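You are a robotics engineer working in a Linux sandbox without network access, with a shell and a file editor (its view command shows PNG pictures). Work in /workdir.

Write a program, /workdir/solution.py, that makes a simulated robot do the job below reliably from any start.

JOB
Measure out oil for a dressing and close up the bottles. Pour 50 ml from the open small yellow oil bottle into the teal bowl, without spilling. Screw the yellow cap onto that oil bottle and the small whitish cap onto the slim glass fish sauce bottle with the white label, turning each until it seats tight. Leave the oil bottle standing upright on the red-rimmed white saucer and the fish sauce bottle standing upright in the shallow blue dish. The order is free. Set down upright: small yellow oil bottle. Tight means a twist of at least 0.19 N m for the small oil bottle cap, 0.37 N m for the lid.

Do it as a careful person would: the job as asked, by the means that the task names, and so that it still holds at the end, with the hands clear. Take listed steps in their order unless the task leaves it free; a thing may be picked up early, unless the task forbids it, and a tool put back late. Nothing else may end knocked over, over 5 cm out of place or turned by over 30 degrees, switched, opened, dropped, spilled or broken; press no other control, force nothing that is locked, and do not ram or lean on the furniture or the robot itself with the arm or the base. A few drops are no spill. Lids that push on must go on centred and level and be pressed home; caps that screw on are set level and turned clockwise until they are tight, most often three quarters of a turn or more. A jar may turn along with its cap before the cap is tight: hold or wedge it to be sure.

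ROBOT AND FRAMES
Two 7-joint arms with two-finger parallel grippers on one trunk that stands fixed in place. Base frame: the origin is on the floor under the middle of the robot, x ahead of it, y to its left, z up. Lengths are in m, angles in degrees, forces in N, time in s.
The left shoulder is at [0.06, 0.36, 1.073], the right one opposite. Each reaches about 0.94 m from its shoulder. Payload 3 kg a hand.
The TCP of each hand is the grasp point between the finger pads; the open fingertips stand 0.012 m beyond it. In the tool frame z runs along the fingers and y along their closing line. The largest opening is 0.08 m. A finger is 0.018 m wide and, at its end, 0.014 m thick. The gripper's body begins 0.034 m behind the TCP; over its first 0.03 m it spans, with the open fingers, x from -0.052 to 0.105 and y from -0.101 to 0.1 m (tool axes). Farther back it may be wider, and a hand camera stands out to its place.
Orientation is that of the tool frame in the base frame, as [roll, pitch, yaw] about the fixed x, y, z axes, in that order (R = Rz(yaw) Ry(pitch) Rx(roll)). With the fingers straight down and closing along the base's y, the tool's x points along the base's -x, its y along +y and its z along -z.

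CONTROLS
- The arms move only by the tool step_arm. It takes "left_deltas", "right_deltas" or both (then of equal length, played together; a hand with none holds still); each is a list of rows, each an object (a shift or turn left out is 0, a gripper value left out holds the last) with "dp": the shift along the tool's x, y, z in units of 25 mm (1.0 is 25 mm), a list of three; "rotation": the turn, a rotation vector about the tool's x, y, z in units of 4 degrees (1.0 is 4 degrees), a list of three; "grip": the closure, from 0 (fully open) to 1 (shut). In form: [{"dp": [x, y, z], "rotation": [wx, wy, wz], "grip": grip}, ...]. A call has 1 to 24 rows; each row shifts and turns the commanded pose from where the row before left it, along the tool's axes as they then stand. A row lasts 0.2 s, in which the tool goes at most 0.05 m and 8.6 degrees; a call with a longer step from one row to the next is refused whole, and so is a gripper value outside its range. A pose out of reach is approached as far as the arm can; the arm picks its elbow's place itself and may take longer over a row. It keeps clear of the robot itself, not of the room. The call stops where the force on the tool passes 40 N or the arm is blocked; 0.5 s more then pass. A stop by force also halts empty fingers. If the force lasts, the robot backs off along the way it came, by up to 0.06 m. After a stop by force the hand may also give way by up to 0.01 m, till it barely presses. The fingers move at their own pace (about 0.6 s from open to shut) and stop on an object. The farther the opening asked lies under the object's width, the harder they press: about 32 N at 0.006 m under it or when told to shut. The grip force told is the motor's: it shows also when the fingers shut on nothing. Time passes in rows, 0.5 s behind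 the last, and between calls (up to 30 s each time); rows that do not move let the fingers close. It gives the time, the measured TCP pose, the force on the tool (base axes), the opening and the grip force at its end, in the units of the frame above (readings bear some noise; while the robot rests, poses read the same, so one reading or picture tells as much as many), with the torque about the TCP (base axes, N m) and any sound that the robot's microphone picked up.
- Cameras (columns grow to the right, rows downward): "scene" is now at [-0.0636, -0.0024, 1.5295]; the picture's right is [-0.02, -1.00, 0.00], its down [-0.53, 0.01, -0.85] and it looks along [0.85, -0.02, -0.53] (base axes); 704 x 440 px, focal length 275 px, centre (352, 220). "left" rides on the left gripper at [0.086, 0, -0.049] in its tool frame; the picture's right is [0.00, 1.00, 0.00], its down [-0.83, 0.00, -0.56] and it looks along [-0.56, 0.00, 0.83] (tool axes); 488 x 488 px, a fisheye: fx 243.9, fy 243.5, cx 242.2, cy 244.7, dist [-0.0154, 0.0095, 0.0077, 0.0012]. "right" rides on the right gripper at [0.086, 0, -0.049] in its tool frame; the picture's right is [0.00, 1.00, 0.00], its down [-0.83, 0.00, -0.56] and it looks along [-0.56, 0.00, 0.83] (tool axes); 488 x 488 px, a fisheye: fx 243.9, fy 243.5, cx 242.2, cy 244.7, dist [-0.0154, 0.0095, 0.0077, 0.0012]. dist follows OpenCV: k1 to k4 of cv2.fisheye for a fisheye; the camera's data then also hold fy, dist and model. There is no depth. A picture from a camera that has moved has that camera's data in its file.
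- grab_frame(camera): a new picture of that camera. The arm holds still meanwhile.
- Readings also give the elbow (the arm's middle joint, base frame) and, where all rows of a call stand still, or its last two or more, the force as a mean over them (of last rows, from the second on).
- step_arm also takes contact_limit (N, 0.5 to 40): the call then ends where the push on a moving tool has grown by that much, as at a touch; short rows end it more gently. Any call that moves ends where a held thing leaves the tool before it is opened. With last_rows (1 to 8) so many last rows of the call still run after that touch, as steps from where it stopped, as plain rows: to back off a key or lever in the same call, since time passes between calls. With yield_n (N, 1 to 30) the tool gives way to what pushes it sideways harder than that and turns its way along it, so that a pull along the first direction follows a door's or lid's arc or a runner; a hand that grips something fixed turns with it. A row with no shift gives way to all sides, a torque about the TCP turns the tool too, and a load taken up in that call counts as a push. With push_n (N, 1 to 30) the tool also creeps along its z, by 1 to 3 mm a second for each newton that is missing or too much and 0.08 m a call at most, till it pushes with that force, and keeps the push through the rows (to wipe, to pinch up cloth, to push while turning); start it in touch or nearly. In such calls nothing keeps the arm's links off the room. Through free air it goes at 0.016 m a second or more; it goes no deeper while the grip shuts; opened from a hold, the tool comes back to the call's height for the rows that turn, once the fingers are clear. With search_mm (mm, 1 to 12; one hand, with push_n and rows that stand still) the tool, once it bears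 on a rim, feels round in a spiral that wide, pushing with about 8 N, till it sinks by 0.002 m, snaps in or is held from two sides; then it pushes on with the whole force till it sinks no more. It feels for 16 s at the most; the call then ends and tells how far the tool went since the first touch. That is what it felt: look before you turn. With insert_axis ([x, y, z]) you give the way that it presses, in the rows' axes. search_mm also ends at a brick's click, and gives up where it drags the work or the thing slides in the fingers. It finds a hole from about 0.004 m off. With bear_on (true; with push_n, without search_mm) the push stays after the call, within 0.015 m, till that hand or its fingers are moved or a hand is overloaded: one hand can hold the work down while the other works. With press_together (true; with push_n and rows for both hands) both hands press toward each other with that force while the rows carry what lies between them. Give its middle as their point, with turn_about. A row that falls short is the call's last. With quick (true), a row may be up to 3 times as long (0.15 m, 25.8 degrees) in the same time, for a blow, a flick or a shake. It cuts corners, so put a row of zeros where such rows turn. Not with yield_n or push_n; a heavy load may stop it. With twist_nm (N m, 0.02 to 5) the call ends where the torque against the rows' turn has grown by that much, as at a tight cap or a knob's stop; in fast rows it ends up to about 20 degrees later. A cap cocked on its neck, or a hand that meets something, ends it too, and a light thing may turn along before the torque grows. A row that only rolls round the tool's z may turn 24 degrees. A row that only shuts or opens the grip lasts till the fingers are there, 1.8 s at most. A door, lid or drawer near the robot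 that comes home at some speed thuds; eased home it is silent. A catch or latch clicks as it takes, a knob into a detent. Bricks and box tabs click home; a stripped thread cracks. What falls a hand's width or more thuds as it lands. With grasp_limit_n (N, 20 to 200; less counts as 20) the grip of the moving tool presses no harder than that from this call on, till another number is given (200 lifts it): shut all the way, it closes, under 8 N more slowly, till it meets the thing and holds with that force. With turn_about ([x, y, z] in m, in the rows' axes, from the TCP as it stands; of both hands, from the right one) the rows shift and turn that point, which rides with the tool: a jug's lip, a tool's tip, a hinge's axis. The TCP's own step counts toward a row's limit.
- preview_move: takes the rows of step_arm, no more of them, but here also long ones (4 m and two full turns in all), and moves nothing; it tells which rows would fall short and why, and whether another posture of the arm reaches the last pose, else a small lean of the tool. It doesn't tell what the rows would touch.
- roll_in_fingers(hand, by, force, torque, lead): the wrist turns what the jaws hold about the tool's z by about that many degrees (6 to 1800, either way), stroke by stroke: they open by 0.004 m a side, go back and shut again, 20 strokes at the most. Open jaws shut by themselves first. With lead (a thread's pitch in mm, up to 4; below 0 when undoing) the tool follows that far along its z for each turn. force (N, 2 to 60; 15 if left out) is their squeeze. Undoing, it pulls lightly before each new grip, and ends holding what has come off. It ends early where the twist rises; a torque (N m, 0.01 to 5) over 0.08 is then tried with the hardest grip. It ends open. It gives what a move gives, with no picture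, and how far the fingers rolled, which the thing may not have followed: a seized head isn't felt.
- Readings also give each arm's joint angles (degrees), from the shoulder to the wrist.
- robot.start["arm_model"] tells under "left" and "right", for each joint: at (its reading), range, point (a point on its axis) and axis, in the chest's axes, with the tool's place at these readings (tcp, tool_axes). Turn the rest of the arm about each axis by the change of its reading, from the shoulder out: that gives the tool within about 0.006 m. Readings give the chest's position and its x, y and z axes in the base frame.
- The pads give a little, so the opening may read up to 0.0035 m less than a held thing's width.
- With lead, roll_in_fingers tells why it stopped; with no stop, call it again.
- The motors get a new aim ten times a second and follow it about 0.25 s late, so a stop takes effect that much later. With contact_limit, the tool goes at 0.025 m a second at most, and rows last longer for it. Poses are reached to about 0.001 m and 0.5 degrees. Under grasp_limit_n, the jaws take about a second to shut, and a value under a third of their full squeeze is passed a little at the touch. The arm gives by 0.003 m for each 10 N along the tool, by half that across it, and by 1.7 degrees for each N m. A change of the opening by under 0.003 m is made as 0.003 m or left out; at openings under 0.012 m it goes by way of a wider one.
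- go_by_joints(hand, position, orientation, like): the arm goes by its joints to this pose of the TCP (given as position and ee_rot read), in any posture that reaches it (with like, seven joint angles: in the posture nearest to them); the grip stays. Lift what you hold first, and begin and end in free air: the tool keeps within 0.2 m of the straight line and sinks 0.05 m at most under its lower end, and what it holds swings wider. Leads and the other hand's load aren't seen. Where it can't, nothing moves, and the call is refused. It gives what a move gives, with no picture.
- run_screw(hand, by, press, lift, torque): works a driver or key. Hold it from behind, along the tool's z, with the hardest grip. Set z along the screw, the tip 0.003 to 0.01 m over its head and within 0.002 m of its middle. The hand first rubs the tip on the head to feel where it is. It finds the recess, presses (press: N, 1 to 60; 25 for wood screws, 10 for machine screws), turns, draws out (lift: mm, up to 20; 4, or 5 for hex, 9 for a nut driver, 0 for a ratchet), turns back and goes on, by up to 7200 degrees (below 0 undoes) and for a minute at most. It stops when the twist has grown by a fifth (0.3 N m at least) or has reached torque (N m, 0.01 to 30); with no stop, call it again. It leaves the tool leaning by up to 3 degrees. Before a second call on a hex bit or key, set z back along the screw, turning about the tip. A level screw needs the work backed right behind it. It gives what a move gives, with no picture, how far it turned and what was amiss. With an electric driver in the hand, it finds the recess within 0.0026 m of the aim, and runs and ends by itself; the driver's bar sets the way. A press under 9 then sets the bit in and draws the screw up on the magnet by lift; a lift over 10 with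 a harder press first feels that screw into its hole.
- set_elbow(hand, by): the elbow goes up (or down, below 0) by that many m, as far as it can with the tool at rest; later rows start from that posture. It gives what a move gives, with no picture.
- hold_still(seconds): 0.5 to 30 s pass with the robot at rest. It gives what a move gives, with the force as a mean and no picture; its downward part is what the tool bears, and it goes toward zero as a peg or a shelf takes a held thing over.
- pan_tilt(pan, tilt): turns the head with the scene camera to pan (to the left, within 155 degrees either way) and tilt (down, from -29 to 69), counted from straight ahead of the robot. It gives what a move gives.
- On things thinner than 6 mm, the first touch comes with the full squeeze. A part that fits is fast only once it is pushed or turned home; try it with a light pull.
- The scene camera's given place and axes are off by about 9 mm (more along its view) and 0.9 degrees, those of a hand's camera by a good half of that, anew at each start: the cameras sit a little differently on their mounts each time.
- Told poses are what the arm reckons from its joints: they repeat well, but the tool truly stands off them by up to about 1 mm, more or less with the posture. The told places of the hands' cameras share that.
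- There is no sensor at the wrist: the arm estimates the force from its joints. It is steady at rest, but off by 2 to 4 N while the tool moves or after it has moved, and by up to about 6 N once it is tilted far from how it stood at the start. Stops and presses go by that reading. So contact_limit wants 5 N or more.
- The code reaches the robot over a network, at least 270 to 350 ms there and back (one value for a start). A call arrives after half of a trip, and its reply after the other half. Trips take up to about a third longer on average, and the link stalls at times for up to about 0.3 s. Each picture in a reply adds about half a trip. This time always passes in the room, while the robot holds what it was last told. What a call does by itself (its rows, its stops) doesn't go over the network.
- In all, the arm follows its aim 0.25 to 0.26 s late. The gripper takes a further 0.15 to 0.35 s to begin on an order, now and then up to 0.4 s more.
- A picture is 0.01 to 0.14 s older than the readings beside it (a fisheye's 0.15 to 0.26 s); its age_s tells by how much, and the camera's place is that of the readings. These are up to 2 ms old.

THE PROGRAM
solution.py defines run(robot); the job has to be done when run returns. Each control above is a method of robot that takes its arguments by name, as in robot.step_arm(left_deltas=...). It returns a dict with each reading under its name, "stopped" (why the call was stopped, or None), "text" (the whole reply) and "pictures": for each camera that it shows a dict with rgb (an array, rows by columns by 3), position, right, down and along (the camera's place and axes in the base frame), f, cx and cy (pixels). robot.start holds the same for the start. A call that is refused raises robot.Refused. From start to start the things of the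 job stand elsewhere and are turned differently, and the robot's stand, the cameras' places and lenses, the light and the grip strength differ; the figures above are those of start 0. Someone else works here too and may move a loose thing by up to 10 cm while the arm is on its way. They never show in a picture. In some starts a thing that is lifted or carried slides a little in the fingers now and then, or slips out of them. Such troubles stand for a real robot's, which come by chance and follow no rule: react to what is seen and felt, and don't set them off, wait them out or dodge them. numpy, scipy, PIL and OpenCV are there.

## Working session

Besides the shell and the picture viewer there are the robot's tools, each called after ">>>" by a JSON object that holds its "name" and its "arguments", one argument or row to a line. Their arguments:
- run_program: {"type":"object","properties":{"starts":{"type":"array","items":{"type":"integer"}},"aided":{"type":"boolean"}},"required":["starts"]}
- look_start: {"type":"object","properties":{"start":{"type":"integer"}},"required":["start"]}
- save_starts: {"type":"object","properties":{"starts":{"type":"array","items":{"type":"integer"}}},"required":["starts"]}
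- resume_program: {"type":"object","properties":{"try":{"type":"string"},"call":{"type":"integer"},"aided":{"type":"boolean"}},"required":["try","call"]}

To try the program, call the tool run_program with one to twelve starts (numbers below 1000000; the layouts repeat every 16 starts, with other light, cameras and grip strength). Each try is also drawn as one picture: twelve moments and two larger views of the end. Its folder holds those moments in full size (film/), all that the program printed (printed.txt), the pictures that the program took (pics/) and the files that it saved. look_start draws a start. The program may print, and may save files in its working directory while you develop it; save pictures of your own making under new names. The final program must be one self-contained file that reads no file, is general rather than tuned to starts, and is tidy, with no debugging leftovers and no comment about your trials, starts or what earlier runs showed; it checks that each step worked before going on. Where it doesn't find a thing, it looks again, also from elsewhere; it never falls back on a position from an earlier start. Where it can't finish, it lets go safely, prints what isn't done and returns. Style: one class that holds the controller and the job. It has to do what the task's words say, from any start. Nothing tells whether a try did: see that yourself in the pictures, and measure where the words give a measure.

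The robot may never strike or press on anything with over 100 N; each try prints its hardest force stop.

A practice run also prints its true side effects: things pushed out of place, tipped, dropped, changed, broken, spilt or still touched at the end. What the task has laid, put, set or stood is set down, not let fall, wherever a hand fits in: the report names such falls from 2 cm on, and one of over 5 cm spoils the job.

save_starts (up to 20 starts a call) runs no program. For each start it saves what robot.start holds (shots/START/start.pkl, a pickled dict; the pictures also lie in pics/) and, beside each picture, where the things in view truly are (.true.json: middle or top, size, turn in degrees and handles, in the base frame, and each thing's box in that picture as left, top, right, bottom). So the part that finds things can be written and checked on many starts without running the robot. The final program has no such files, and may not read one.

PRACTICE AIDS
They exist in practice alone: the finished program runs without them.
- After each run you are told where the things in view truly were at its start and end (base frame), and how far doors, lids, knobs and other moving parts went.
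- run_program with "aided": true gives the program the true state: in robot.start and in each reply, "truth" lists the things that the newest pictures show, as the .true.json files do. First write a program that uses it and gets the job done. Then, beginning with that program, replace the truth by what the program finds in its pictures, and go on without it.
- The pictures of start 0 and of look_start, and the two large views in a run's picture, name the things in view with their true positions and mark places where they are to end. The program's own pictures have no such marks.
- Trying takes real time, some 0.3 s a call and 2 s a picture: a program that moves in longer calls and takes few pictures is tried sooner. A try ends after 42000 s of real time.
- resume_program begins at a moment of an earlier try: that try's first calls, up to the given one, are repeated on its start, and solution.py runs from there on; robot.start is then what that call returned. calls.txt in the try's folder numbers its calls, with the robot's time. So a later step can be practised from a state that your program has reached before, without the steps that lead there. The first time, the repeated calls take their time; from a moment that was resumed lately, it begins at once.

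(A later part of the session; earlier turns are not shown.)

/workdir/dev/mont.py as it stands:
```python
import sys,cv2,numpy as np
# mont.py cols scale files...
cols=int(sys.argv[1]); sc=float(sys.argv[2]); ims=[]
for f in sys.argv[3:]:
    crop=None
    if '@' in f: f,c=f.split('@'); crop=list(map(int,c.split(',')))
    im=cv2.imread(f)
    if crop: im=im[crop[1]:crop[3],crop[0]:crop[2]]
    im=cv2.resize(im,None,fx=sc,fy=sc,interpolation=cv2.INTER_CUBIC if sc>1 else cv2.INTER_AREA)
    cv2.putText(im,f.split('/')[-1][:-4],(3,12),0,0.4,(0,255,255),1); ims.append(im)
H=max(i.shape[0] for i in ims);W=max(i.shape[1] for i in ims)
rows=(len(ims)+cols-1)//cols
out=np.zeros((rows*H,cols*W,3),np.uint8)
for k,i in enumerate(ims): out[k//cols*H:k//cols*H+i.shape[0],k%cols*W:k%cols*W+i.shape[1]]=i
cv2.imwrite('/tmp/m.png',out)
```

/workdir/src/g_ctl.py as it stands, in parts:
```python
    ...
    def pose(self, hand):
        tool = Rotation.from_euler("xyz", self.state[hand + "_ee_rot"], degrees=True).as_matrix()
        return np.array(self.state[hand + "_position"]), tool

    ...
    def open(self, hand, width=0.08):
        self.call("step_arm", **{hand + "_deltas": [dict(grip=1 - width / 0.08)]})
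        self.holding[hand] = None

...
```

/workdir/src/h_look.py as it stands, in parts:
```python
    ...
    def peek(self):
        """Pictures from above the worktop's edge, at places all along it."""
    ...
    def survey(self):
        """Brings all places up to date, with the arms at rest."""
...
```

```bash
            self.ways_out[hand] = []
        self.withdraw()
        return pics

    def align_scene(self):
        """Turns the scene camera's axes till its picture agrees with the things' places."""
        pic = self.view("scene")
        pic.update({layer: cv2.GaussianBlur(pic[layer], (0, 0), 1.5) for layer in ("teal", "blue", "oil", "rim", "pale", "body")})

        def mismatch(vector):
            turned = dict(pic, axes=turn(vector) @ pic["axes"])
            return -sum(likeness(turned, name, place[None])[0][0] for name, place in self.places.items())

        self.scene_turn = self.scene_turn + descend(mismatch, np.zeros(3), 0.8)

    def survey(self):
        """Brings all places up to date, with the arms at rest."""
        first = self.inward is None
        pics = self.get_bearings() + [self.view(hand) for hand in HANDS] if first else self.views()
        self.missing.update(self.track(pics)[1])
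        if first:
            self.search(pics)
            self.align_scene()
        if self.missing:
            self.search(pics + self.peek())
        if "bowl" in self.places:
            self.refine("bowl", pics)
E
cat > src/i_steps.py <<'E'
    # ------------------------------------------------------------ bottles

    def approach(self, name, grip):
        """Brings level fingers down before a thing, watching all the way, and finds its exact place."""
        hand = grip["hand"]
        self.swing(hand, grip["high"])
        self.ways_out[hand] = self.side_way(self.places[name], grip["heading"], grip["height"])
        for pose in self.ways_out[hand][-2:0:-1]:
            self.watch()
            self.move(hand, [pose])
        self.watch()
        pic = self.locate(hand, name)
        self.ways_out[hand] = self.side_way(self.places[name], grip["heading"], grip["height"])
        return pic

    def take(self, name, grip):
        """Grips the bottle before a hand from the side."""
        hand, heading, height = grip["hand"], grip["heading"], grip["height"]
        self.move(hand, [side_pose(self.places[name], heading, LOOK_AT if name == "sauce" else height, 0.05)], 0.02)
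        self.locate(hand, name)
        self.move(hand, [side_pose(self.places[name], heading, height, back) for back in (0.045, 0.003)], 0.015)
        self.grip(hand, name, height)

    def set_down(self, name, grip, foot, heading):
        """Lowers a bottle till it stands at a place, lets go, and sees that it is upright there."""
        hand, height = grip["hand"], grip["height"]
        position, tool = side_pose(foot, heading, height)
        self.move(hand, [(position + 0.03 * UP, tool)], 0.015)
        reached = self.lower(hand, position[2] - 0.005, 7)
        self.places[name] = foot
        self.ways_out[hand] = self.side_way(foot, heading, reached - foot[2])
        self.open(hand)
        self.move(hand, [side_pose(foot, heading, reached - foot[2], 0.05)], 0.015)

    def put_back(self, name, grip, way):
        """Takes a bottle that is still held back along its way, and sets it down where it was taken."""
        if self.holding[grip["hand"]]:
            self.move_back(grip["hand"], way, 0.02)
            self.set_down(name, grip, self.places[name], grip["heading"])

    def lifted_route(self, plan):
        """A plan's route, starting right over where the hand has gripped."""
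        position, tool = self.pose(plan["hand"])
        return [(at_height(position, plan["route"][0][0][2]), tool)] + plan["route"][1:]

    def carry(self, name, plan, onto=None):
        """Carries a bottle to a free spot or onto its dish."""
        hand, target = plan["hand"], plan["target"]
        if onto:
            self.approach(onto, dict(plan, heading=plan["end"], high=plan["end_high"]))
            self.withdraw()
            target = self.places[onto] + 0.004 * UP
        self.approach(name, plan)
        self.take(name, plan)
        route = self.lifted_route(plan)
        try:
            for pose in route:
                self.move(hand, [pose], 0.02)
                self.watch()
        except RuntimeError:
            self.put_back(name, plan, route)
            raise
        self.set_down(name, plan, target, plan["end"])
        self.move(hand, self.ways_out[hand][:2])
        pic = self.locate(hand, name)
        if onto:
            middle, share = fit_place(without(pic, standing_balls(name, target)), onto, self.places[onto])
            if share < 0.25 or gap(middle, self.places[name]) > SHAPES[onto][1][0] - SHAPES[name][1][0] + 0.002:
                raise RuntimeError(f"the {TITLE[name]} doesn't stand in the middle of the {onto}")
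            self.to_do.remove(("stand", name))

    # ------------------------------------------------------------ pouring

    def gauge(self, plan, height):
        """Reads the oil's volume in the standing bottle, and books what the last dip let out."""
        self.move(plan["hand"], [side_pose(self.places["oil"], plan["heading"], height, 0.045)], 0.02)
        level, contrast = oil_level(self.locate(plan["hand"], "oil"), self.places["oil"])
        if contrast < 0.03:
            raise RuntimeError("the oil's level can't be read")
        volume = oil_volume(level)
        if self.last_dip:
            before, meant = self.last_dip
            self.poured += before - volume
            if meant > 8:
                self.flow_gain *= np.sqrt(np.clip((before - volume) / meant, 0.5, 1.6))
            self.last_dip = None
        return volume

    def dip(self, plan, volume, amount):
        """Takes the oil bottle, tilts it over the bowl for as long as an amount needs, and puts it back."""
        hand, tilts = plan["hand"], dip_tilts(volume, amount / self.flow_gain)
        tilted = partial(pouring_pose, self.places["bowl"], plan["facing"], plan["direction"])
        self.take("oil", plan)
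        gripped = oil_bottle_in_hand(in_tool_frame(self.view(hand), self.offsets[hand]), plan["height"])
        route = self.lifted_route(plan)
        leaning = [tilted(tilt) for tilt in np.linspace(0, tilts[0], 17)]
        try:
            for stretch in (route[:1], route[1:] + leaning[:1], leaning[1:]):
                self.move(hand, stretch, 0.02)
                self.watch()
                self.check_lie(plan, gripped)
            self.last_dip = volume, amount
            self.follow(hand, [tilted(tilt) for tilt in tilts[1:]])
        finally:
            self.put_back("oil", plan, route + leaning)

    def check_lie(self, plan, gripped):
        """Checks that the oil bottle lies in the fingers as it did when they gripped it."""
        hand = plan["hand"]
        foot, axis, share = oil_bottle_in_hand(in_tool_frame(self.view(hand), self.offsets[hand]), plan["height"])
        slide, _, lean = foot + 0.17 * axis - gripped[0] - 0.17 * gripped[1]
        if min(share, gripped[2]) > 0.4 and (abs(slide) > 0.01 or abs(lean) > 0.005):
            raise RuntimeError("the oil bottle slid in the fingers")

    def pour(self, name, plan):
        """Pours in dips of shrinking size, reading the bottle's level after each."""
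        level, _ = oil_level(self.approach(name, plan), self.places[name])
        height = np.clip(level - 0.046, 0.08, LOOK_AT + 0.01)
        for _ in range(8):
            volume = self.gauge(plan, height)
            lacking = WANTED - self.poured
            if lacking < 2.5:
                self.to_do.remove(("pour", name))
                return
            self.dip(plan, volume, min(lacking, 0.62 * lacking + 3))
        raise RuntimeError("the oil doesn't run")

    # ------------------------------------------------------------ caps

    def pick_cap(self, cap, hand, heading):
        """Grips a cap from above twice, a quarter turn apart, which centres it in the fingers."""
        way = self.top_way(hand, self.places[cap] + CAP_GRIP * UP, down_axes(heading))
        self.swing(hand, inverse(self.arms[hand], DOWN_POSTURE[None], way[-1][0][None], way[-1][1][None], 25, 0.0)[0][0])
        self.ways_out[hand] = way
        self.watch()
        self.move(hand, way[1:2])
        self.watch()
        self.locate(hand, cap)
        self.move(hand, [(self.places[cap] + (CAP_GRIP + 0.03) * UP, down_axes(heading))])
        self.locate(hand, cap)
        position = self.places[cap] + CAP_GRIP * UP
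        self.open(hand, 2 * RADIUS[cap] + 0.02)
        self.move(hand, [(position, down_axes(heading))], 0.015)
        self.grip(hand, cap)
        self.open(hand, 2 * RADIUS[cap] + 0.014)
        self.move(hand, [(position, down_axes(heading - 90))])
        self.ways_out[hand] = self.top_way(hand, *self.pose(hand))
        self.grip(hand, cap)

    def seat_cap(self, name, hand):
        """Sights the bottle's mouth from two sides and lowers the cap over it, feeling for it if need be."""
        for roll in (90, 0):
            self.move(hand, [self.screwing_pose(hand, name, self.places[name], roll, 0.022)])
            self.places[name] = self.places[name] + neck_shift(self.view(hand), name, self.places[name])
        self.move(hand, [self.screwing_pose(hand, name, self.places[name], 0, 0.008)], 0.01)
        on_rim = self.screwing_pose(hand, name, self.places[name], 0)[0][2]
        if self.lower(hand, on_rim - SEATED - 0.003, 6) > on_rim - 0.005:
            self.call("step_arm", **{hand + "_deltas": [{}] * 3}, push_n=8, search_mm=6)
            if self.pose(hand)[0][2] > on_rim - 0.005:
                raise RuntimeError(f"the {CAP[name]} didn't go over the bottle's mouth")
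        self.check_hold(hand)

    def put_cap_on(self, name, plan):
        """Brings a cap onto its bottle; if that fails, back to where it lay."""
        hand, cap = plan["capper"], CAP[name]
        self.pick_cap(cap, hand, plan["heading"])
        way = self.cap_way(hand, name, self.places[cap], plan["heading"] - 90, self.places[name])
        try:
            self.move(hand, way, 0.03)
            self.seat_cap(name, hand)
        except RuntimeError:
            if self.holding[hand]:
                position, tool = self.pose(hand)
                self.move(hand, [(position + 0.02 * UP, tool)])
                self.move_back(hand, way + [self.screwing_pose(hand, name, self.places[name], 0, 0.022)], 0.03)
                self.lower(hand, COUNTER + CAP_GRIP - 0.002, 6)
            raise
        del self.places[cap]
        self.caps_on.add(name)

    def tighten(self, name, hand):
        """Turns a cap in strokes till it twice resists a good deal more than the twist that counts as tight."""
        rolled = turned = 0.0

        def regrip(roll):
            self.ways_out[hand] = self.top_way(hand, *self.pose(hand))
            self.open(hand, 2 * RADIUS[CAP[name]] + 0.011)
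            self.roll(hand, roll - rolled, 20)
            self.ways_out[hand] = self.top_way(hand, *self.pose(hand))
            self.move(hand, [self.screwing_pose(hand, name, self.places[name], roll, -SEATED)])
            self.grip(hand, CAP[name])

        resisted = False
        for _ in range(8):
            regrip(0)
            stroke = dict(angle=70, step=5) if resisted else dict(angle=230, step=9.6, push_n=8)
            rolled, stopped = self.roll(hand, **stroke, twist_nm=TIGHT[name] + 0.12)
            self.ways_out[hand] = self.top_way(hand, *self.pose(hand))
            turned += rolled
            before, resisted = resisted, "torque" in (stopped or "")
            if before and resisted and rolled < 30:
                if turned > 140:
                    return
                regrip(200)                      # fast so soon, it is cocked: undo it and start again
                rolled = 200 + self.roll(hand, -200, 9.6)[0]
                turned, resisted = 0.0, False
        raise RuntimeError(f"the {CAP[name]} doesn't get tight")

    def cap(self, name, plan):
        """Holds a bottle with one hand and screws its cap on with the other."""
        hand = plan["capper"]
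        self.approach(name, plan["grip"])
        self.take(name, plan["grip"])
        if name in self.caps_on:
            pose = self.screwing_pose(hand, name, self.places[name], 0, -SEATED)
            way = self.top_way(hand, *pose)
            self.ways_out[hand] = way
            self.open(hand, 2 * RADIUS[CAP[name]] + 0.011)
            self.move(hand, way[::-1] + [pose])
        else:
            self.put_cap_on(name, plan)
        self.tighten(name, hand)
        self.to_do.remove(("cap", name))

    # ------------------------------------------------------------ the whole job

    def next_step(self):
        """The step with the most room among those that are due, as a function to call."""
        options, cramped = [], []
        for name in CAP:
            job = next((job for job, bottle in self.to_do if bottle == name), None)
            needed = {name, "saucer", {"pour": "bowl", "cap": CAP[name]}.get(job, STAND[name])}
            if not job or needed & self.missing or not set(CAP) <= set(self.places):
                continue
            here = self.places[name]
            if job == "cap":
                plan = self.plan_capping(name, [here] + self.free_spots(name))
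                step = partial(self.carry, name, plan["carry"]) if plan.get("carry") else partial(self.cap, name, plan)
            else:
                plan_from = self.plan_pour if job == "pour" else partial(
                    self.plan_carry, name, target=self.places[STAND[name]], onto=STAND[name])
                plan = plan_from(here)
                step = partial(self.pour, name, plan) if job == "pour" else partial(self.carry, name, plan, STAND[name])
                cramped.append((name, plan_from))
            if plan["rating"] > 0.7:
                return step
            options.append((plan["rating"], step))
        for name, plan_from in cramped:
            if max(rating for rating, _ in options) < 0.35:
                plan = self.plan_detour(name, plan_from)
                options.append((0.7 * plan["rating"], partial(self.carry, name, plan)))
        rating, step = max(options, key=lambda option: option[0], default=(0, None))
        if rating <= 0:
            raise RuntimeError(f"not found: {', '.join(sorted(self.missing))}" if self.missing else "there is no room to go on")
        return step

    def run(self):
        troubles = 0
        for _ in range(40):
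            try:
                self.withdraw()
                if not self.to_do or troubles >= 12:
                    break
                self.survey()
                self.next_step()()
            except RuntimeError as trouble:
                troubles += 1
                print(f"Trouble: {trouble}.")
        print(f"About {self.poured:.0f} ml of oil are in the bowl.")
        for job, name in self.to_do:
            print("Not done:", {"pour": "pouring the oil", "cap": f"screwing the cap tight on the {TITLE[name]}",
                                "stand": f"standing the {TITLE[name]} on the {STAND[name]}"}[job])


def run(robot):
    Job(robot).run()
E
cd dev; cat > t15.py <<'E'
from common import *
import time,types
LAY=pickle.load(open('/workdir/dev/layouts.pkl','rb'))
def mkjob(l):
    d,T=shot(l%16); P,n,dist=LAY[l%16]; side=np.cross(UP,n); P={k:v.copy() for k,v in P.items()}
    u0=P['oil cap']@side
    P['sauce cap']=(dist+0.067)*n+(u0-0.33)*side+COUNTER*UP
    if l>=16:
        r=np.random.default_rng(l); k=list(SHAPES)[r.integers(7)]; p0=P[k]
        while 1:
            P[k]=p0+r.uniform(.04,.1)*towards(r.uniform(0,360))
            if all(gap(P[a],P[k])>RADIUS[a]+RADIUS[k]+0.02 for a in P if a!=k) and RADIUS[k]<P[k]@n-dist<max(0.3-RADIUS[k],p0@n-dist) and P[k]@side>u0-0.57+RADIUS[k]: break
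    j=Job(types.SimpleNamespace(start=d)); j.places=P; j.inward=n; j.edge=dist; j.missing=set(); j.choose_rests(); j.what=k if l>=16 else ''; return j
def show(j,p):
    return '%s%.0f>%.0f %.2f/%.1f'%(p['hand'][0],p['heading']-heading_of(j.inward),p.get('end',p.get('direction'))-heading_of(j.inward),p['rating'],p['cost'])
def play(j,stop=99):
    line=''
    for k in range(min(stop,12)):
        if not j.to_do: break
        try: st=j.next_step()
        except RuntimeError: line+=' FAIL '+str([a+b for a,b in j.to_do]); break
        f=st.func.__name__; name,p=st.args[:2]
        if f=='pour': line+=' |pour '+show(j,p); j.to_do.remove(('pour',name))
        elif f=='cap': line+=f" |cap {name[0]} {p['grip']['hand'][0]}%.0f %.2f"%(p['grip']['heading']-heading_of(j.inward),p['rating']); j.to_do.remove(('cap',name)); del j.places[CAP[name]]; j.caps_on.add(name)
        elif f=='carry':
            line+=f" |{'put' if len(st.args)>2 else 'MOVE'} {name[0]} "+show(j,p); j.places[name]=p['target']
            if len(st.args)>2: j.to_do.remove(('stand',name))
        else: line+=f" |SHIFT {name} %.2f"%p['rating']; j.places[name]=p['target']
    return line.replace('0.','.')
if __name__=='__main__':
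  for l in map(int,sys.argv[1:]):
    j=mkjob(l); t0=time.time(); print(l,j.what+play(j),'%.0fs'%(time.time()-t0),flush=True)
E
(python t15.py 0 2 4 6 8 10 12 14 > /tmp/a.txt 2>&1 & python t15.py 1 3 5 7 9 11 13 15 > /tmp/b.txt 2>&1; wait); sort -n /tmp/a.txt /tmp/b.txt
```

```text
0  |pour l-50>-85 1.35/.0 |MOVE o l-60>-60 1.54/.0 |cap o r70 1.07 |put o l-50>-30 1.10/.1 |MOVE s r70>70 1.60/.0 |cap s l-70 .80 |put s l-70>-70 1.60/.0 11s
1  |pour l-50>-85 1.41/.0 |cap s l-70 .82 |put s r70>60 1.60/.0 |MOVE o l-50>-60 1.60/.0 |cap o r70 1.10 |put o l-50>-30 1.10/.1 5s
2  |pour l-50>-95 1.30/.0 |MOVE s l-70>-70 1.60/.0 |cap s l-70 .79 |put s r70>50 1.47/.1 |MOVE o l-50>-50 1.30/.0 |cap o r60 1.08 |put o l20>30 1.10/.0 9s
3  |pour l10>-25 1.60/.0 |MOVE o l-70>-70 1.60/.0 |cap o r60 1.10 |put o l-60>-20 .90/.1 |MOVE s r70>70 1.60/.0 |cap s l-70 1.10 |put s r60>40 1.60/.1 5s
4  |MOVE s l-80>-80 1.60/.0 |cap s l-60 1.09 |put s r60>50 1.60/.0 |pour r0>-35 .61/.1 |MOVE o l-50>-60 1.38/.0 |cap o r60 1.10 |put o l-60>-30 1.10/.1 9s
5  |pour l10>5 1.52/.1 |MOVE o l-60>-60 1.60/.0 |cap o r10 .58 |put o l-50>-30 1.10/.1 |MOVE s l-90>-90 1.60/.0 |cap s l-80 1.03 |put s r70>50 1.34/.1 15s
6  |cap s l-50 1.00 |put s r70>50 1.60/.0 |pour l10>-25 1.23/.2 |MOVE o l-50>-60 1.38/.0 |cap o r70 1.10 |put o l-60>-30 1.10/.1 4s
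7  |pour l0>-25 1.17/.0 |cap o r60 .87 |put o l-60>-30 1.10/.1 |MOVE s r70>70 1.54/.0 |cap s l-70 1.10 |put s r70>40 1.30/.2 5s
8  |pour l10>-5 1.44/.1 |MOVE o l-70>-70 1.60/.0 |cap o r60 .59 |put o l-60>-20 1.10/.1 |MOVE s l-70>-70 1.60/.0 |cap s l-60 1.10 |put s r70>40 1.25/.1 23s
9  |pour l-50>-85 .89/.0 |MOVE s l-70>-70 1.60/.0 |cap s l-60 1.10 |put s r70>40 1.14/.1 |MOVE o l-50>-60 1.60/.0 |cap o r60 1.10 |put o l-60>-30 1.10/.1 17s
10  |pour l30>-48 .61/.3 FAIL ['capoil', 'standoil', 'capsauce', 'standsauce'] 5s
11  |pour l30>65 .45/1.1 |MOVE o l30>20 .45/.7 |cap o r50 .75 FAIL ['standoil', 'capsauce', 'standsauce'] 12s
12  |pour l-50>-85 .87/.1 |MOVE o l-60>-60 1.47/.0 |cap o r10 .92 |put o l-60>-20 .63/.1 |MOVE s r80>80 1.60/.0 |cap s l-60 1.07 |put s r70>70 1.60/.0 10s
13  |pour l-70>-115 1.23/.0 |MOVE o l-60>-60 1.24/.0 |cap o r60 .17 |put o l-60>-40 1.10/.1 |MOVE s l-80>-70 1.47/.2 |cap s l-70 .03 |put s r70>70 1.26/.3 14s
14  |pour l10>-25 .93/.1 |cap o r60 .61 |put o l-70>-20 1.10/.1 |MOVE s l-100>-100 1.60/.0 |cap s l-70 1.09 |put s r70>50 1.60/.1 8s
15  |MOVE s r100>100 1.60/.0 |pour l-50>-85 .86/.0 |cap s l-60 .80 |put s r60>60 1.60/.0 |MOVE o l20>20 1.37/.0 |cap o r60 1.10 |put o l20>30 1.10/.0 6s
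```

```bash
cd /workdir; cat > dev/tail.py <<'E'


import time,os,sys,traceback,pickle
np.set_printoptions(precision=4,suppress=True,linewidth=200,legacy='1.25')
NT={'small oil bottle':'oil','small oil bottle cap':'oil cap','cheese bowl':'bowl','saucer':'saucer','fish sauce bottle':'sauce','lid':'sauce cap','shallow dish':'dish'}
_fit_place,_neck_shift,_oil_level,_in_hand=fit_place,neck_shift,oil_level,oil_bottle_in_hand
class Dev(Job):
    def __init__(s,robot):
        s.n=0; s.T={}; s.last={}; s.t0=time.time(); super().__init__(robot); s.note_truth(robot.start)
    def note_truth(s,r):
        for t in r.get('truth') or []:
            if t['name'] in NT:
                k=NT[t['name']]; old=s.T.get(k); s.T[k]=t; h=[h for h in HANDS if s.holding[h]==k]
                if h:
                    p,R=s.pose(h[0]); print('    INHAND',k,(R.T@(t['centre']-p)*1000).round(),t.get('tilt'),'%.1f'%np.degrees(np.arccos(np.clip(abs(R[2,0 if k in CAP else 2]),0,1))))
                elif old and (np.linalg.norm(np.subtract(old['centre'],t['centre']))>0.004 or abs((old.get('tilt') or 0)-(t.get('tilt') or 0))>3): print('    TRUTH MOVED',k,old['centre'],t['centre'],t.get('tilt'))
    def err(s,k,p=None):
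        p=s.places[k] if p is None else p
        return ((p-s.T[k]['centre'])[:2]*1000).round(1) if k in s.T else p[:2]
    def call(s,control,**k):
        t0=time.time()
        try: r=super().call(control,**k)
        except RuntimeError as e: print('REFUSED',e); raise
        s.n+=1
        if control=='grab_frame': print(s.n,'pic',k['camera']); s.note_truth(r); return r
        h=k.get('hand') or ('left' if 'left_deltas' in k else 'right' if 'right_deltas' in k else None)
        extra=[l for l in r['text'].split('\n') if not l.startswith(('left_','right_','chest','head','t:','stops so far')) and 'joints allow' not in l]
        o={a:b for a,b in k.items() if a not in ('left_deltas','right_deltas','hand','position','orientation','like')}
        for hh in ([h] if h else HANDS):
            g=lambda x:s.state[hh+'_'+x]
            print(s.n,control[:5],hh[0],'t%.1f w%.0f'%(s.state['t'],time.time()-t0),g('position'),'F',g('force'),'Tz',g('torque')[2],s.state[OTHER[hh]+'_torque'][2],'g',g('gripper_width'),g('finger_force'),'q',[round(x) for x in g('joint angles')],o or '','STOP '+r['stopped'][:150] if r['stopped'] else '','EXTRA %s'%extra if extra else '')
        return r
    def match(s,name,pics,feet):
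        sc,iv=super().match(name,pics,feet); i=sc.argmax(); far=np.linalg.norm(feet-feet[i],axis=1)>0.04
        near=np.linalg.norm(feet-s.places.get(name,feet[i]),axis=1)<0.013
        s.last[name]='%s %.2f%s'%(name,sc[near].max(initial=0),'' if iv[near].all() else '?')+('' if near[i] else '<%.2f@%.0f'%(sc[i],1000*gap(feet[i],s.places[name])))+('/%.2f'%sc[far].max() if len(feet)>5000 else '')
        return sc,iv
    def track(s,pics):
        s.last={}; r=super().track(pics); print('  TRACK',*s.last.values(),r if any(r) else '',sep=' | '); return r
    def search(s,pics):
        s.last={}; super().search(pics); print('  SEARCH',*[v+' '+str(s.err(k) if k in s.places else None) for k,v in s.last.items()],sep=' | ')
    def next_step(s):
        pickle.dump({k:v for k,v in vars(s).items() if k not in ('robot','state')},open('plan%d.pkl'%s.n,'wb'))
        t0=time.process_time(); st=super().next_step(); p=st.args[1]
        print('STEP',st.func.__name__,st.args[0],st.args[2:],'t%.0f w%.0f plan %.0fs'%(s.state['t'],time.time()-s.t0,time.process_time()-t0),{k:(round(float(v),2) if not isinstance(v,str) else v) for k,v in {**p,**p.get('grip',{})}.items() if np.isscalar(v)},*[f'{k}{s.err(k)}' for k in s.places if s.T])
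        return st
    def gauge(s,*a):
        d=s.last_dip; v=super().gauge(*a); print('GAUGE %.1f poured %.1f gain %.2f'%(v,s.poured,s.flow_gain),d); return v
    def roll(s,hand,angle,step,**k):
        r=super().roll(hand,angle,step,**k)
        if k: print('  ROLL %.0f z %.4f'%(r[0],s.pose(hand)[0][2]),(r[1] or '')[-60:])
        return r
def fit_place(pic,name,foot):
    f,sh=_fit_place(pic,name,foot)
    if sys._getframe(1).f_code.co_name!='refine' and sys._getframe(2).f_code.co_name!='refine': print('  FIT',name,J.err(name,f),'%.2f'%sh)
    return f,sh
def neck_shift(pic,name,foot):
    d=_neck_shift(pic,name,foot); print('  NECK',name,(d[:2]*1000).round(1),J.err(name,foot+d)); return d
def oil_level(pic,foot):
    r=_oil_level(pic,foot); print('  LEVEL %.4f %.2f'%r); return r
def oil_bottle_in_hand(pic,height):
    r=_in_hand(pic,height); print('  LIE',((r[0]+0.17*r[1])*1000).round(1),r[1].round(3),'%.2f'%r[2]); return r
def run(robot):
    global J
    so=sys.stdout; sys.stdout=open('log.txt','w',buffering=1)
    try:
        J=Dev(robot); J.run()
    except Exception: traceback.print_exc(file=sys.stdout); print('CRASH',file=so)
    print('END t%.0f w%.0f'%(J.state['t'],time.time()-J.t0)); sys.stdout=so; print('%.0f'%J.poured,J.to_do)
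E
cat > build.sh <<'E'
#!/bin/bash
cd /workdir; python - "$1" <<'P'
import glob,sys
out=''
for f in sorted(glob.glob('src/[a-z]_*.py')):
    t=open(f).read().strip('\n'); out+=('' if not out else '\n' if t.startswith('    ') else '\n\n')+t+'\n'
if sys.argv[1]=='dev': out+=open('dev/tail.py').read()
open('solution.py','w').write(out)
P
python -m pyflakes solution.py 2>/dev/null; python -c "import solution" && wc -l solution.py
E
chmod +x build.sh; ./build.sh dev
```

```text
1553 solution.py
```

>>> {"name": "run_program", "arguments": {
  "starts": [6,4],
  "aided": true
}}

```text
start 6: the program ran to its end; ended at 905 s after 677 calls; force stops 0; side effects: none; picture: runs/011_start6/film.png
truly, at the start (base frame, m): fish sauce bottle middle [0.632, 0.049, 1.004], turned -89.0 degrees; shallow dish middle [0.783, -0.232, 0.935], turned 146.0 degrees; small oil bottle middle [0.817, 0.132, 1.043], turned -73.0 degrees; cheese bowl middle [0.825, -0.045, 0.948], turned 86.0 degrees; saucer middle [0.797, 0.45, 0.927], turned 89.0 degrees; lid middle [0.639, -0.143, 0.929], turned -91.0 degrees
truly, at the end (base frame, m): fish sauce bottle middle [0.633, 0.05, 1.004], turned -88.0 degrees; shallow dish middle [0.783, -0.232, 0.935], turned 146.0 degrees; small oil bottle middle [0.817, 0.132, 1.043], turned -73.0 degrees; cheese bowl middle [0.825, -0.045, 0.948], turned 86.0 degrees; saucer middle [0.797, 0.45, 0.927], turned 89.0 degrees
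truly, parts that move: igniter button slides from 0 (shut) to 4 (open) mm: -0 at the start, -0 to -0 on the way, -0 at the end; back left burner knob turns from 0 (shut) to 180 (open) degrees: 0 at the start, 0 to 0 on the way, 0 at the end; front left burner knob turns from 0 (shut) to 180 (open) degrees: 0 at the start, 0 to 0 on the way, 0 at the end
0 [('pour', 'oil'), ('cap', 'oil'), ('stand', 'oil'), ('stand', 'sauce')]

start 4: the program ran to its end; ended at 573 s after 358 calls; force stops 0; side effects: none; picture: runs/011_start4/film.png
truly, at the start (base frame, m): fish sauce bottle middle [0.625, -0.229, 1.004], turned -83.0 degrees; shallow dish middle [0.814, -0.201, 0.935], turned 130.0 degrees; small oil bottle middle [0.787, 0.186, 1.043], turned -78.0 degrees; cheese bowl middle [0.807, 0.047, 0.948], turned -86.0 degrees; saucer middle [0.624, 0.559, 0.927], turned 38.0 degrees; small oil bottle cap middle [0.662, 0.231, 0.927], turned -86.0 degrees; tall tub lid middle [0.998, 0.167, 1.196], turned -86.0 degrees; lid middle [0.648, -0.101, 0.929], turned -86.0 degrees; small blue glass middle [0.999, 0.283, 1.514], turned -86.0 degrees
truly, at the end (base frame, m): fish sauce bottle middle [0.625, -0.229, 1.004], turned -83.0 degrees; shallow dish middle [0.814, -0.201, 0.935], turned 130.0 degrees; small oil bottle middle [0.787, 0.186, 1.043], turned -78.0 degrees; cheese bowl middle [0.807, 0.047, 0.948], turned -86.0 degrees; saucer middle [0.624, 0.559, 0.927], turned 38.0 degrees
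0 [('pour', 'oil'), ('cap', 'oil'), ('stand', 'oil'), ('cap', 'sauce'), ('stand', 'sauce')]
```

```bash
cd /workdir; ls runs/011_start6 runs/011_start6/pics | head -12; wc -l solution.py; grep -v ' pic \|step_\|go_by' runs/011_start4/log.txt | cut -c1-260 | head -22; echo; grep  'Trouble\|END' runs/011_start4/log.txt | cut -c1-200 | uniq -c; grep  'Trouble\|END\|ROLL\|NECK\|FIT' runs/011_start6/log.txt | cut -c1-200 | uniq -c | head -40
```

```text
runs/011_start6:
calls.txt
film
film.png
log.txt
pics
plan128.pkl
plan179.pkl
plan230.pkl
plan281.pkl
plan333.pkl
plan384.pkl
1553 solution.py
  SEARCH | bowl 0.82/0.41 [5.8 1.3] | oil 0.73/0.72 [4.4 1.4] | dish 0.85/0.43 [ 6.3 -0.7]
  TRACK | bowl 0.87 | oil 0.79 | dish 0.88 | 
  SEARCH | saucer 1.06/0.17 [-0.4 -0.5] | sauce 0.79?/0.75 [157.  357.1] | oil cap 0.92/0.09 [4.  3.1] | sauce cap 0.73/0.45 [-3.7  0.1]
STEP carry sauce () t8 w39 plan 9s {'rating': 0.43, 'hand': 'right', 'heading': 83.8, 'height': 0.13, 'end': 83.8, 'cost': 0.3} bowl[5.5 2.2] oil[4.4 1.4] dish[ 6.3 -0.7] saucer[-0.4 -0.5] sauce[157.  357.1] oil cap[4.  3.1] sauce cap[-3.7  0.1]
  TRACK | bowl 0.73 | oil 0.84 | dish 0.76 | saucer 0.92 | sauce 0.56?<0.65@23 | oil cap 0.95 | sauce cap 0.60 | 
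  TRACK | bowl 0.73 | oil 0.87 | dish 0.76 | saucer 0.90 | sauce 0.62?<0.66@36 | oil cap 0.96 | sauce cap 0.61 | 
  TRACK | bowl 0.73 | oil 0.90 | dish 0.81 | saucer 0.87 | sauce 0.41?<0.74@68 | oil cap 0.96 | sauce cap 0.61 | (['sauce'], [])
Trouble: the fish sauce bottle is no longer where it was.
  TRACK | bowl 0.85 | oil 0.81 | dish 0.86 | saucer 0.92 | sauce 0.25<0.68@85 | oil cap 0.86 | sauce cap 0.49 | (['sauce'], [])
STEP carry sauce () t41 w154 plan 5s {'rating': 0.99, 'hand': 'left', 'heading': 53.8, 'height': 0.13, 'end': 23.8, 'cost': 0.77} bowl[4.1 4.2] oil[4.4 1.4] dish[ 6.3 -0.7] saucer[-0.4 -0.5] sauce[137.  369.1] oil cap[4.  3.1] sauce cap[-3.7  0.1]
  TRACK | bowl 0.82 | oil 0.88 | dish 0.81 | saucer 0.47 | sauce 0.25?<0.76@48 | oil cap 0.89 | sauce cap 0.53 | 
  TRACK | bowl 0.82 | oil 0.89? | dish 0.85 | saucer 0.66 | sauce 0.29?<0.78@44 | oil cap 0.91 | sauce cap 0.53 | 
  TRACK | bowl 0.82 | oil 0.92?<0.93@20 | dish 0.87 | saucer 0.61 | sauce 0.48?<0.77@17 | oil cap 0.70?<0.73@16 | sauce cap 0.24<0.40@121 | 
  TRACK | bowl 0.89? | oil 0.88? | dish 0.87 | saucer 0.53 | sauce 0.30?<0.73@64 | oil cap 0.41? | sauce cap 0.62? | 
  FIT sauce [135.4 378.4] 0.43
  FIT sauce [172.4 361.4] 0.37
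Trouble: the fish sauce bottle can't be made out where it should be.
  TRACK | bowl 0.85 | oil 0.88 | dish 0.85 | saucer 0.91 | oil cap 0.86 | sauce cap 0.48 | 
  SEARCH | sauce 0.72?<0.81@25/0.68 [161.3 363.1]
STEP carry sauce () t90 w326 plan 7s {'rating': 0.73, 'hand': 'right', 'heading': 73.8, 'height': 0.13, 'end': 73.8, 'cost': 0.7} bowl[3.5 5. ] oil[4.4 1.4] dish[ 6.3 -0.7] saucer[-0.4 -0.5] sauce[161.3 363.1] oil cap[4.  3.1] sauce cap[-3.7  0.1]
  TRACK | bowl 0.76 | oil 0.82?<0.83@16 | dish 0.75 | saucer 0.92 | sauce 0.40?<0.67@24 | oil cap 0.95 | sauce cap 0.52 | 
  TRACK | bowl 0.76 | oil 0.86? | dish 0.76 | saucer 0.91 | sauce 0.47?<0.66@23 | oil cap 0.96 | sauce cap 0.49 | 

      1 Trouble: the fish sauce bottle is no longer where it was.
      7 Trouble: the fish sauce bottle can't be made out where it should be.
      1 Trouble: the bowl is no longer where it was.
      3 Trouble: the fish sauce bottle can't be made out where it should be.
      1 END t573 w2012
      2   FIT sauce [0.7 0.3] 0.77
      1   FIT sauce [0.5 0.5] 0.74
      1   FIT sauce [0.4 0.5] 0.73
      2   FIT sauce cap [0.8 0.1] 0.98
      1   FIT sauce cap [ 0.2 -0.1] 0.85
      1   FIT sauce cap [ 0.3 -0.1] 0.85
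      1   NECK sauce [-0.6 -0.3] [-0.1 -0.8]
      1   NECK sauce [-0.   0.1] [-0.1 -0.7]
      1   ROLL 223 z 1.0883 
      1   ROLL 33 z 1.0905 the amount asked; the commanded pose is now the measured one
      1   ROLL 4 z 1.0907 the amount asked; the commanded pose is now the measured one
      2   FIT dish [1.2 3.7] 0.71
      1   FIT sauce [-0.1  0. ] 0.41
      1   FIT sauce [-0.1  0.2] 0.41
      1 Trouble: the fish sauce bottle can't be made out where it should be.
      2   FIT dish [1.3 3.8] 0.69
      1   FIT sauce [-0.3 -0.7] 0.43
      1   FIT sauce [-0.4 -0.6] 0.43
      1 Trouble: the fish sauce bottle can't be made out where it should be.
      1   FIT dish [1.3 3.9] 0.71
      1   FIT dish [1.2 3.9] 0.71
      1   FIT sauce [ 0.3 -0.2] 0.45
      1   FIT sauce [ 0.  -0.1] 0.45
      1 Trouble: the fish sauce bottle can't be made out where it should be.
      2   FIT dish [0.9 3.5] 0.71
      1   FIT sauce [-0.2  0.1] 0.44
      1   FIT sauce [-0.3  0.2] 0.44
      1 Trouble: the fish sauce bottle can't be made out where it should be.
      2   FIT dish [1.3 3.9] 0.67
      1   FIT sauce [-0.3  0.5] 0.45
      1   FIT sauce [-0.2  0.5] 0.45
      1 Trouble: the fish sauce bottle can't be made out where it should be.
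      2   FIT dish [1.3 3.7] 0.71
      1   FIT sauce [ 0.1 -0.2] 0.45
      1   FIT sauce [-0.1 -0.2] 0.45
      1 Trouble: the fish sauce bottle can't be made out where it should be.
      2   FIT dish [1.3 3.6] 0.69
      1   FIT sauce [-0.3  0.1] 0.41
      1   FIT sauce [-0.2  0.1] 0.41
      1 Trouble: the fish sauce bottle can't be made out where it should be.
```

```bash
cd /workdir; wc -l src/* | tail -12; ls runs/011_start4/pics/*.png | head -12; P(){ ls runs/011_start4/pics/*_$1.png | sed -n "$2p"; }; python dev/mont.py 3 1.2 $(P left 2) $(P right 2) $(P scene 2)@108,0,596,440 $(P left 3) $(P right 3) $(ls runs/011_start6/pics/*_right.png | tail -2 | head -1)
```

```text
  174 src/a_geom.py
   51 src/b_fit.py
  216 src/c_find.py
   85 src/d_oil.py
  112 src/e_arm.py
  273 src/f_job.py
  127 src/g_ctl.py
  157 src/h_look.py
  276 src/i_steps.py
 1471 total
runs/011_start4/pics/000_left.png
runs/011_start4/pics/000_right.png
runs/011_start4/pics/000_scene.png
runs/011_start4/pics/001_left.png
runs/011_start4/pics/002_right.png
runs/011_start4/pics/006_left.png
runs/011_start4/pics/007_right.png
runs/011_start4/pics/008_scene.png
runs/011_start4/pics/011_scene.png
runs/011_start4/pics/012_left.png
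runs/011_start4/pics/013_right.png
runs/011_start4/pics/015_scene.png
```

View /tmp/m.png

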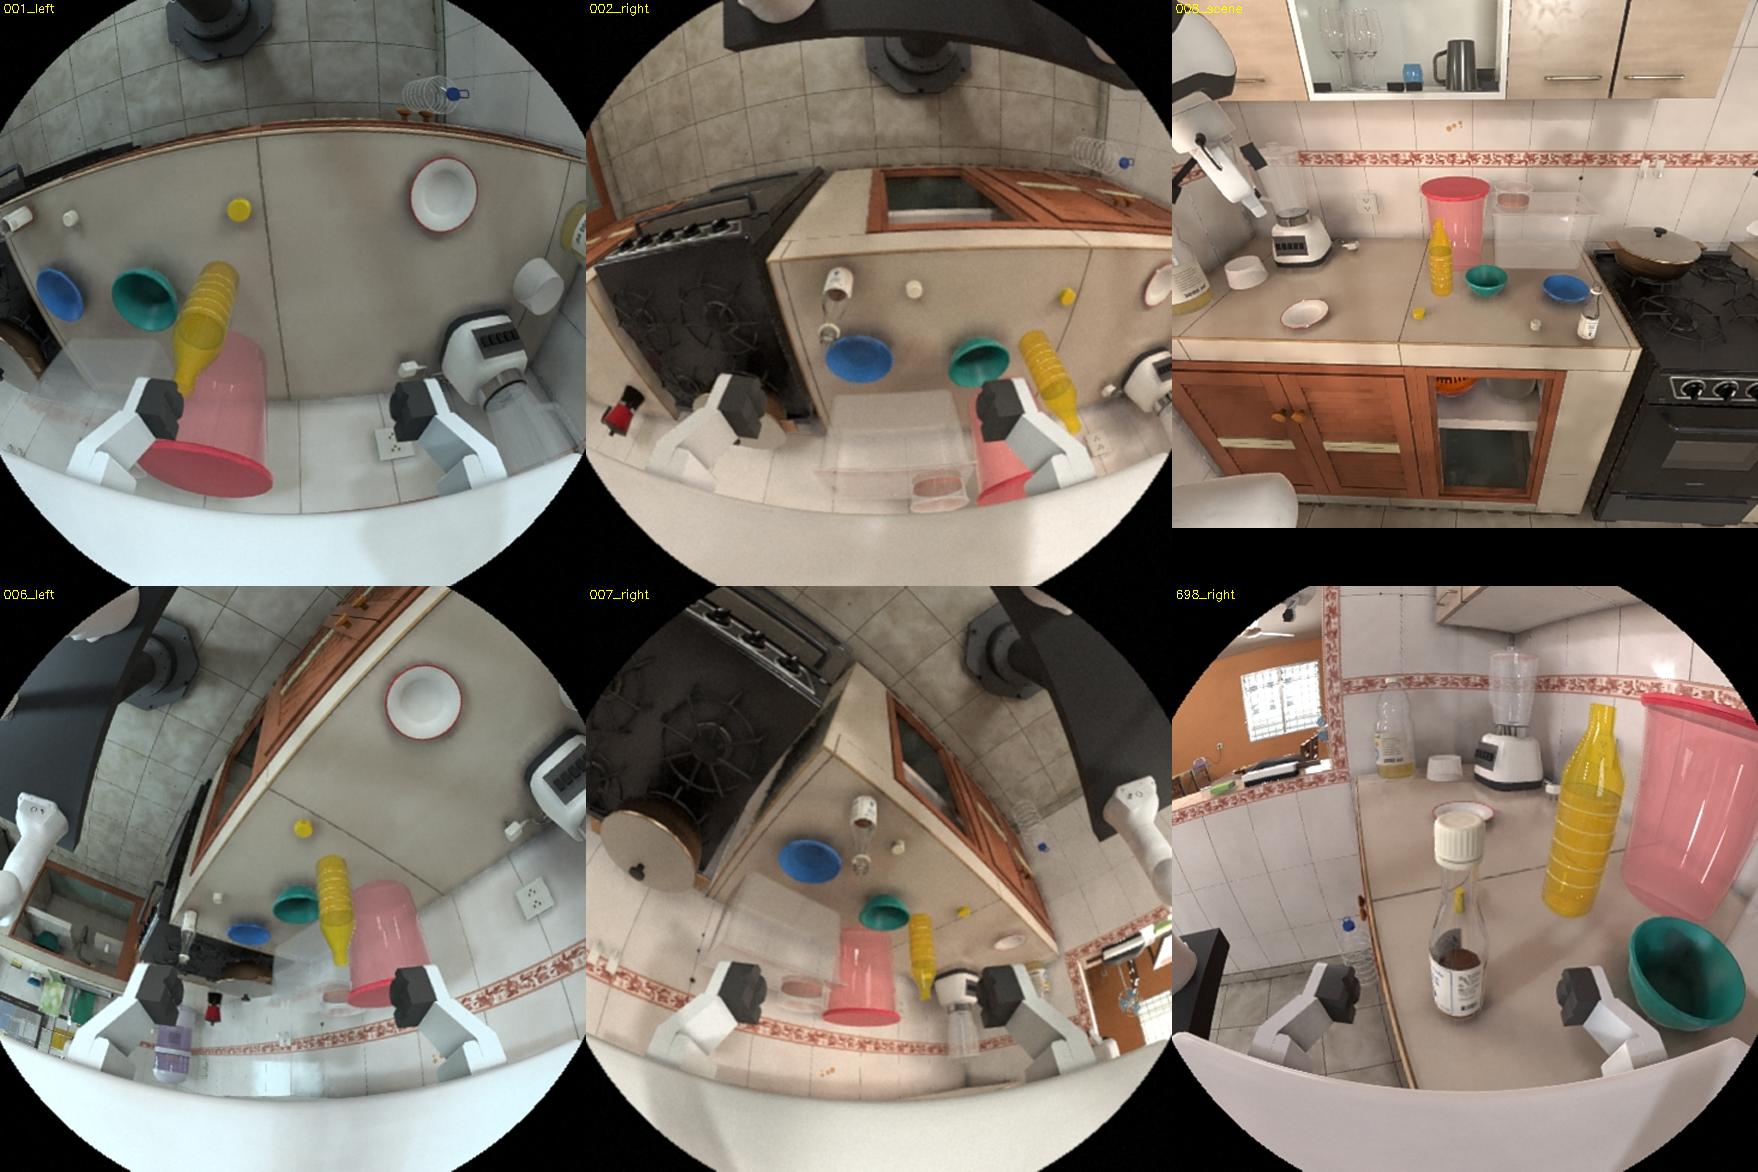

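```bash
cd /workdir; python - <<'E'
p='dev/tail.py'; s=open(p).read()
s=s.replace("        if control=='grab_frame': print(s.n,'pic',k['camera']); s.note_truth(r); return r\n","""        if control=='grab_frame':
            print(s.n,'pic',k['camera']); s.note_truth(r)
            with open('views.pkl','ab') as f: pickle.dump(dict({a:b for a,b in vars(s).items() if a not in ('robot','state')},camera=k['camera'],stack=[x.name for x in traceback.extract_stack()[-8:]],state={a:b for a,b in s.state.items() if a.startswith(('left_','right_'))}),f)
            return r
        if s.state['t']>1500: raise KeyboardInterrupt
""")
s=s.replace("    def gauge(s,*a):","""    def survey(s):
        s.rounds=getattr(s,'rounds',[])+[len(s.to_do)]
        if s.rounds.count(len(s.to_do))>5: raise KeyboardInterrupt
        super().survey()
        if SURVEY_ONLY: s.peek(); raise KeyboardInterrupt
    def gauge(s,*a):""")
s=s.replace("class Dev(Job):","SURVEY_ONLY=False\nclass Dev(Job):").replace("    except Exception:","    except KeyboardInterrupt: print('ABORT')\n    except Exception:")
s=s.replace("print('%.0f'%J.poured,J.to_do)","print('%.0f'%J.poured,*[a+b for a,b in J.to_do if not SURVEY_ONLY])")
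open(p,'w').write(s)
E
./build.sh dev; sed -i 's/^SURVEY_ONLY=False/SURVEY_ONLY=True/' solution.py
```

```text
1564 solution.py
```

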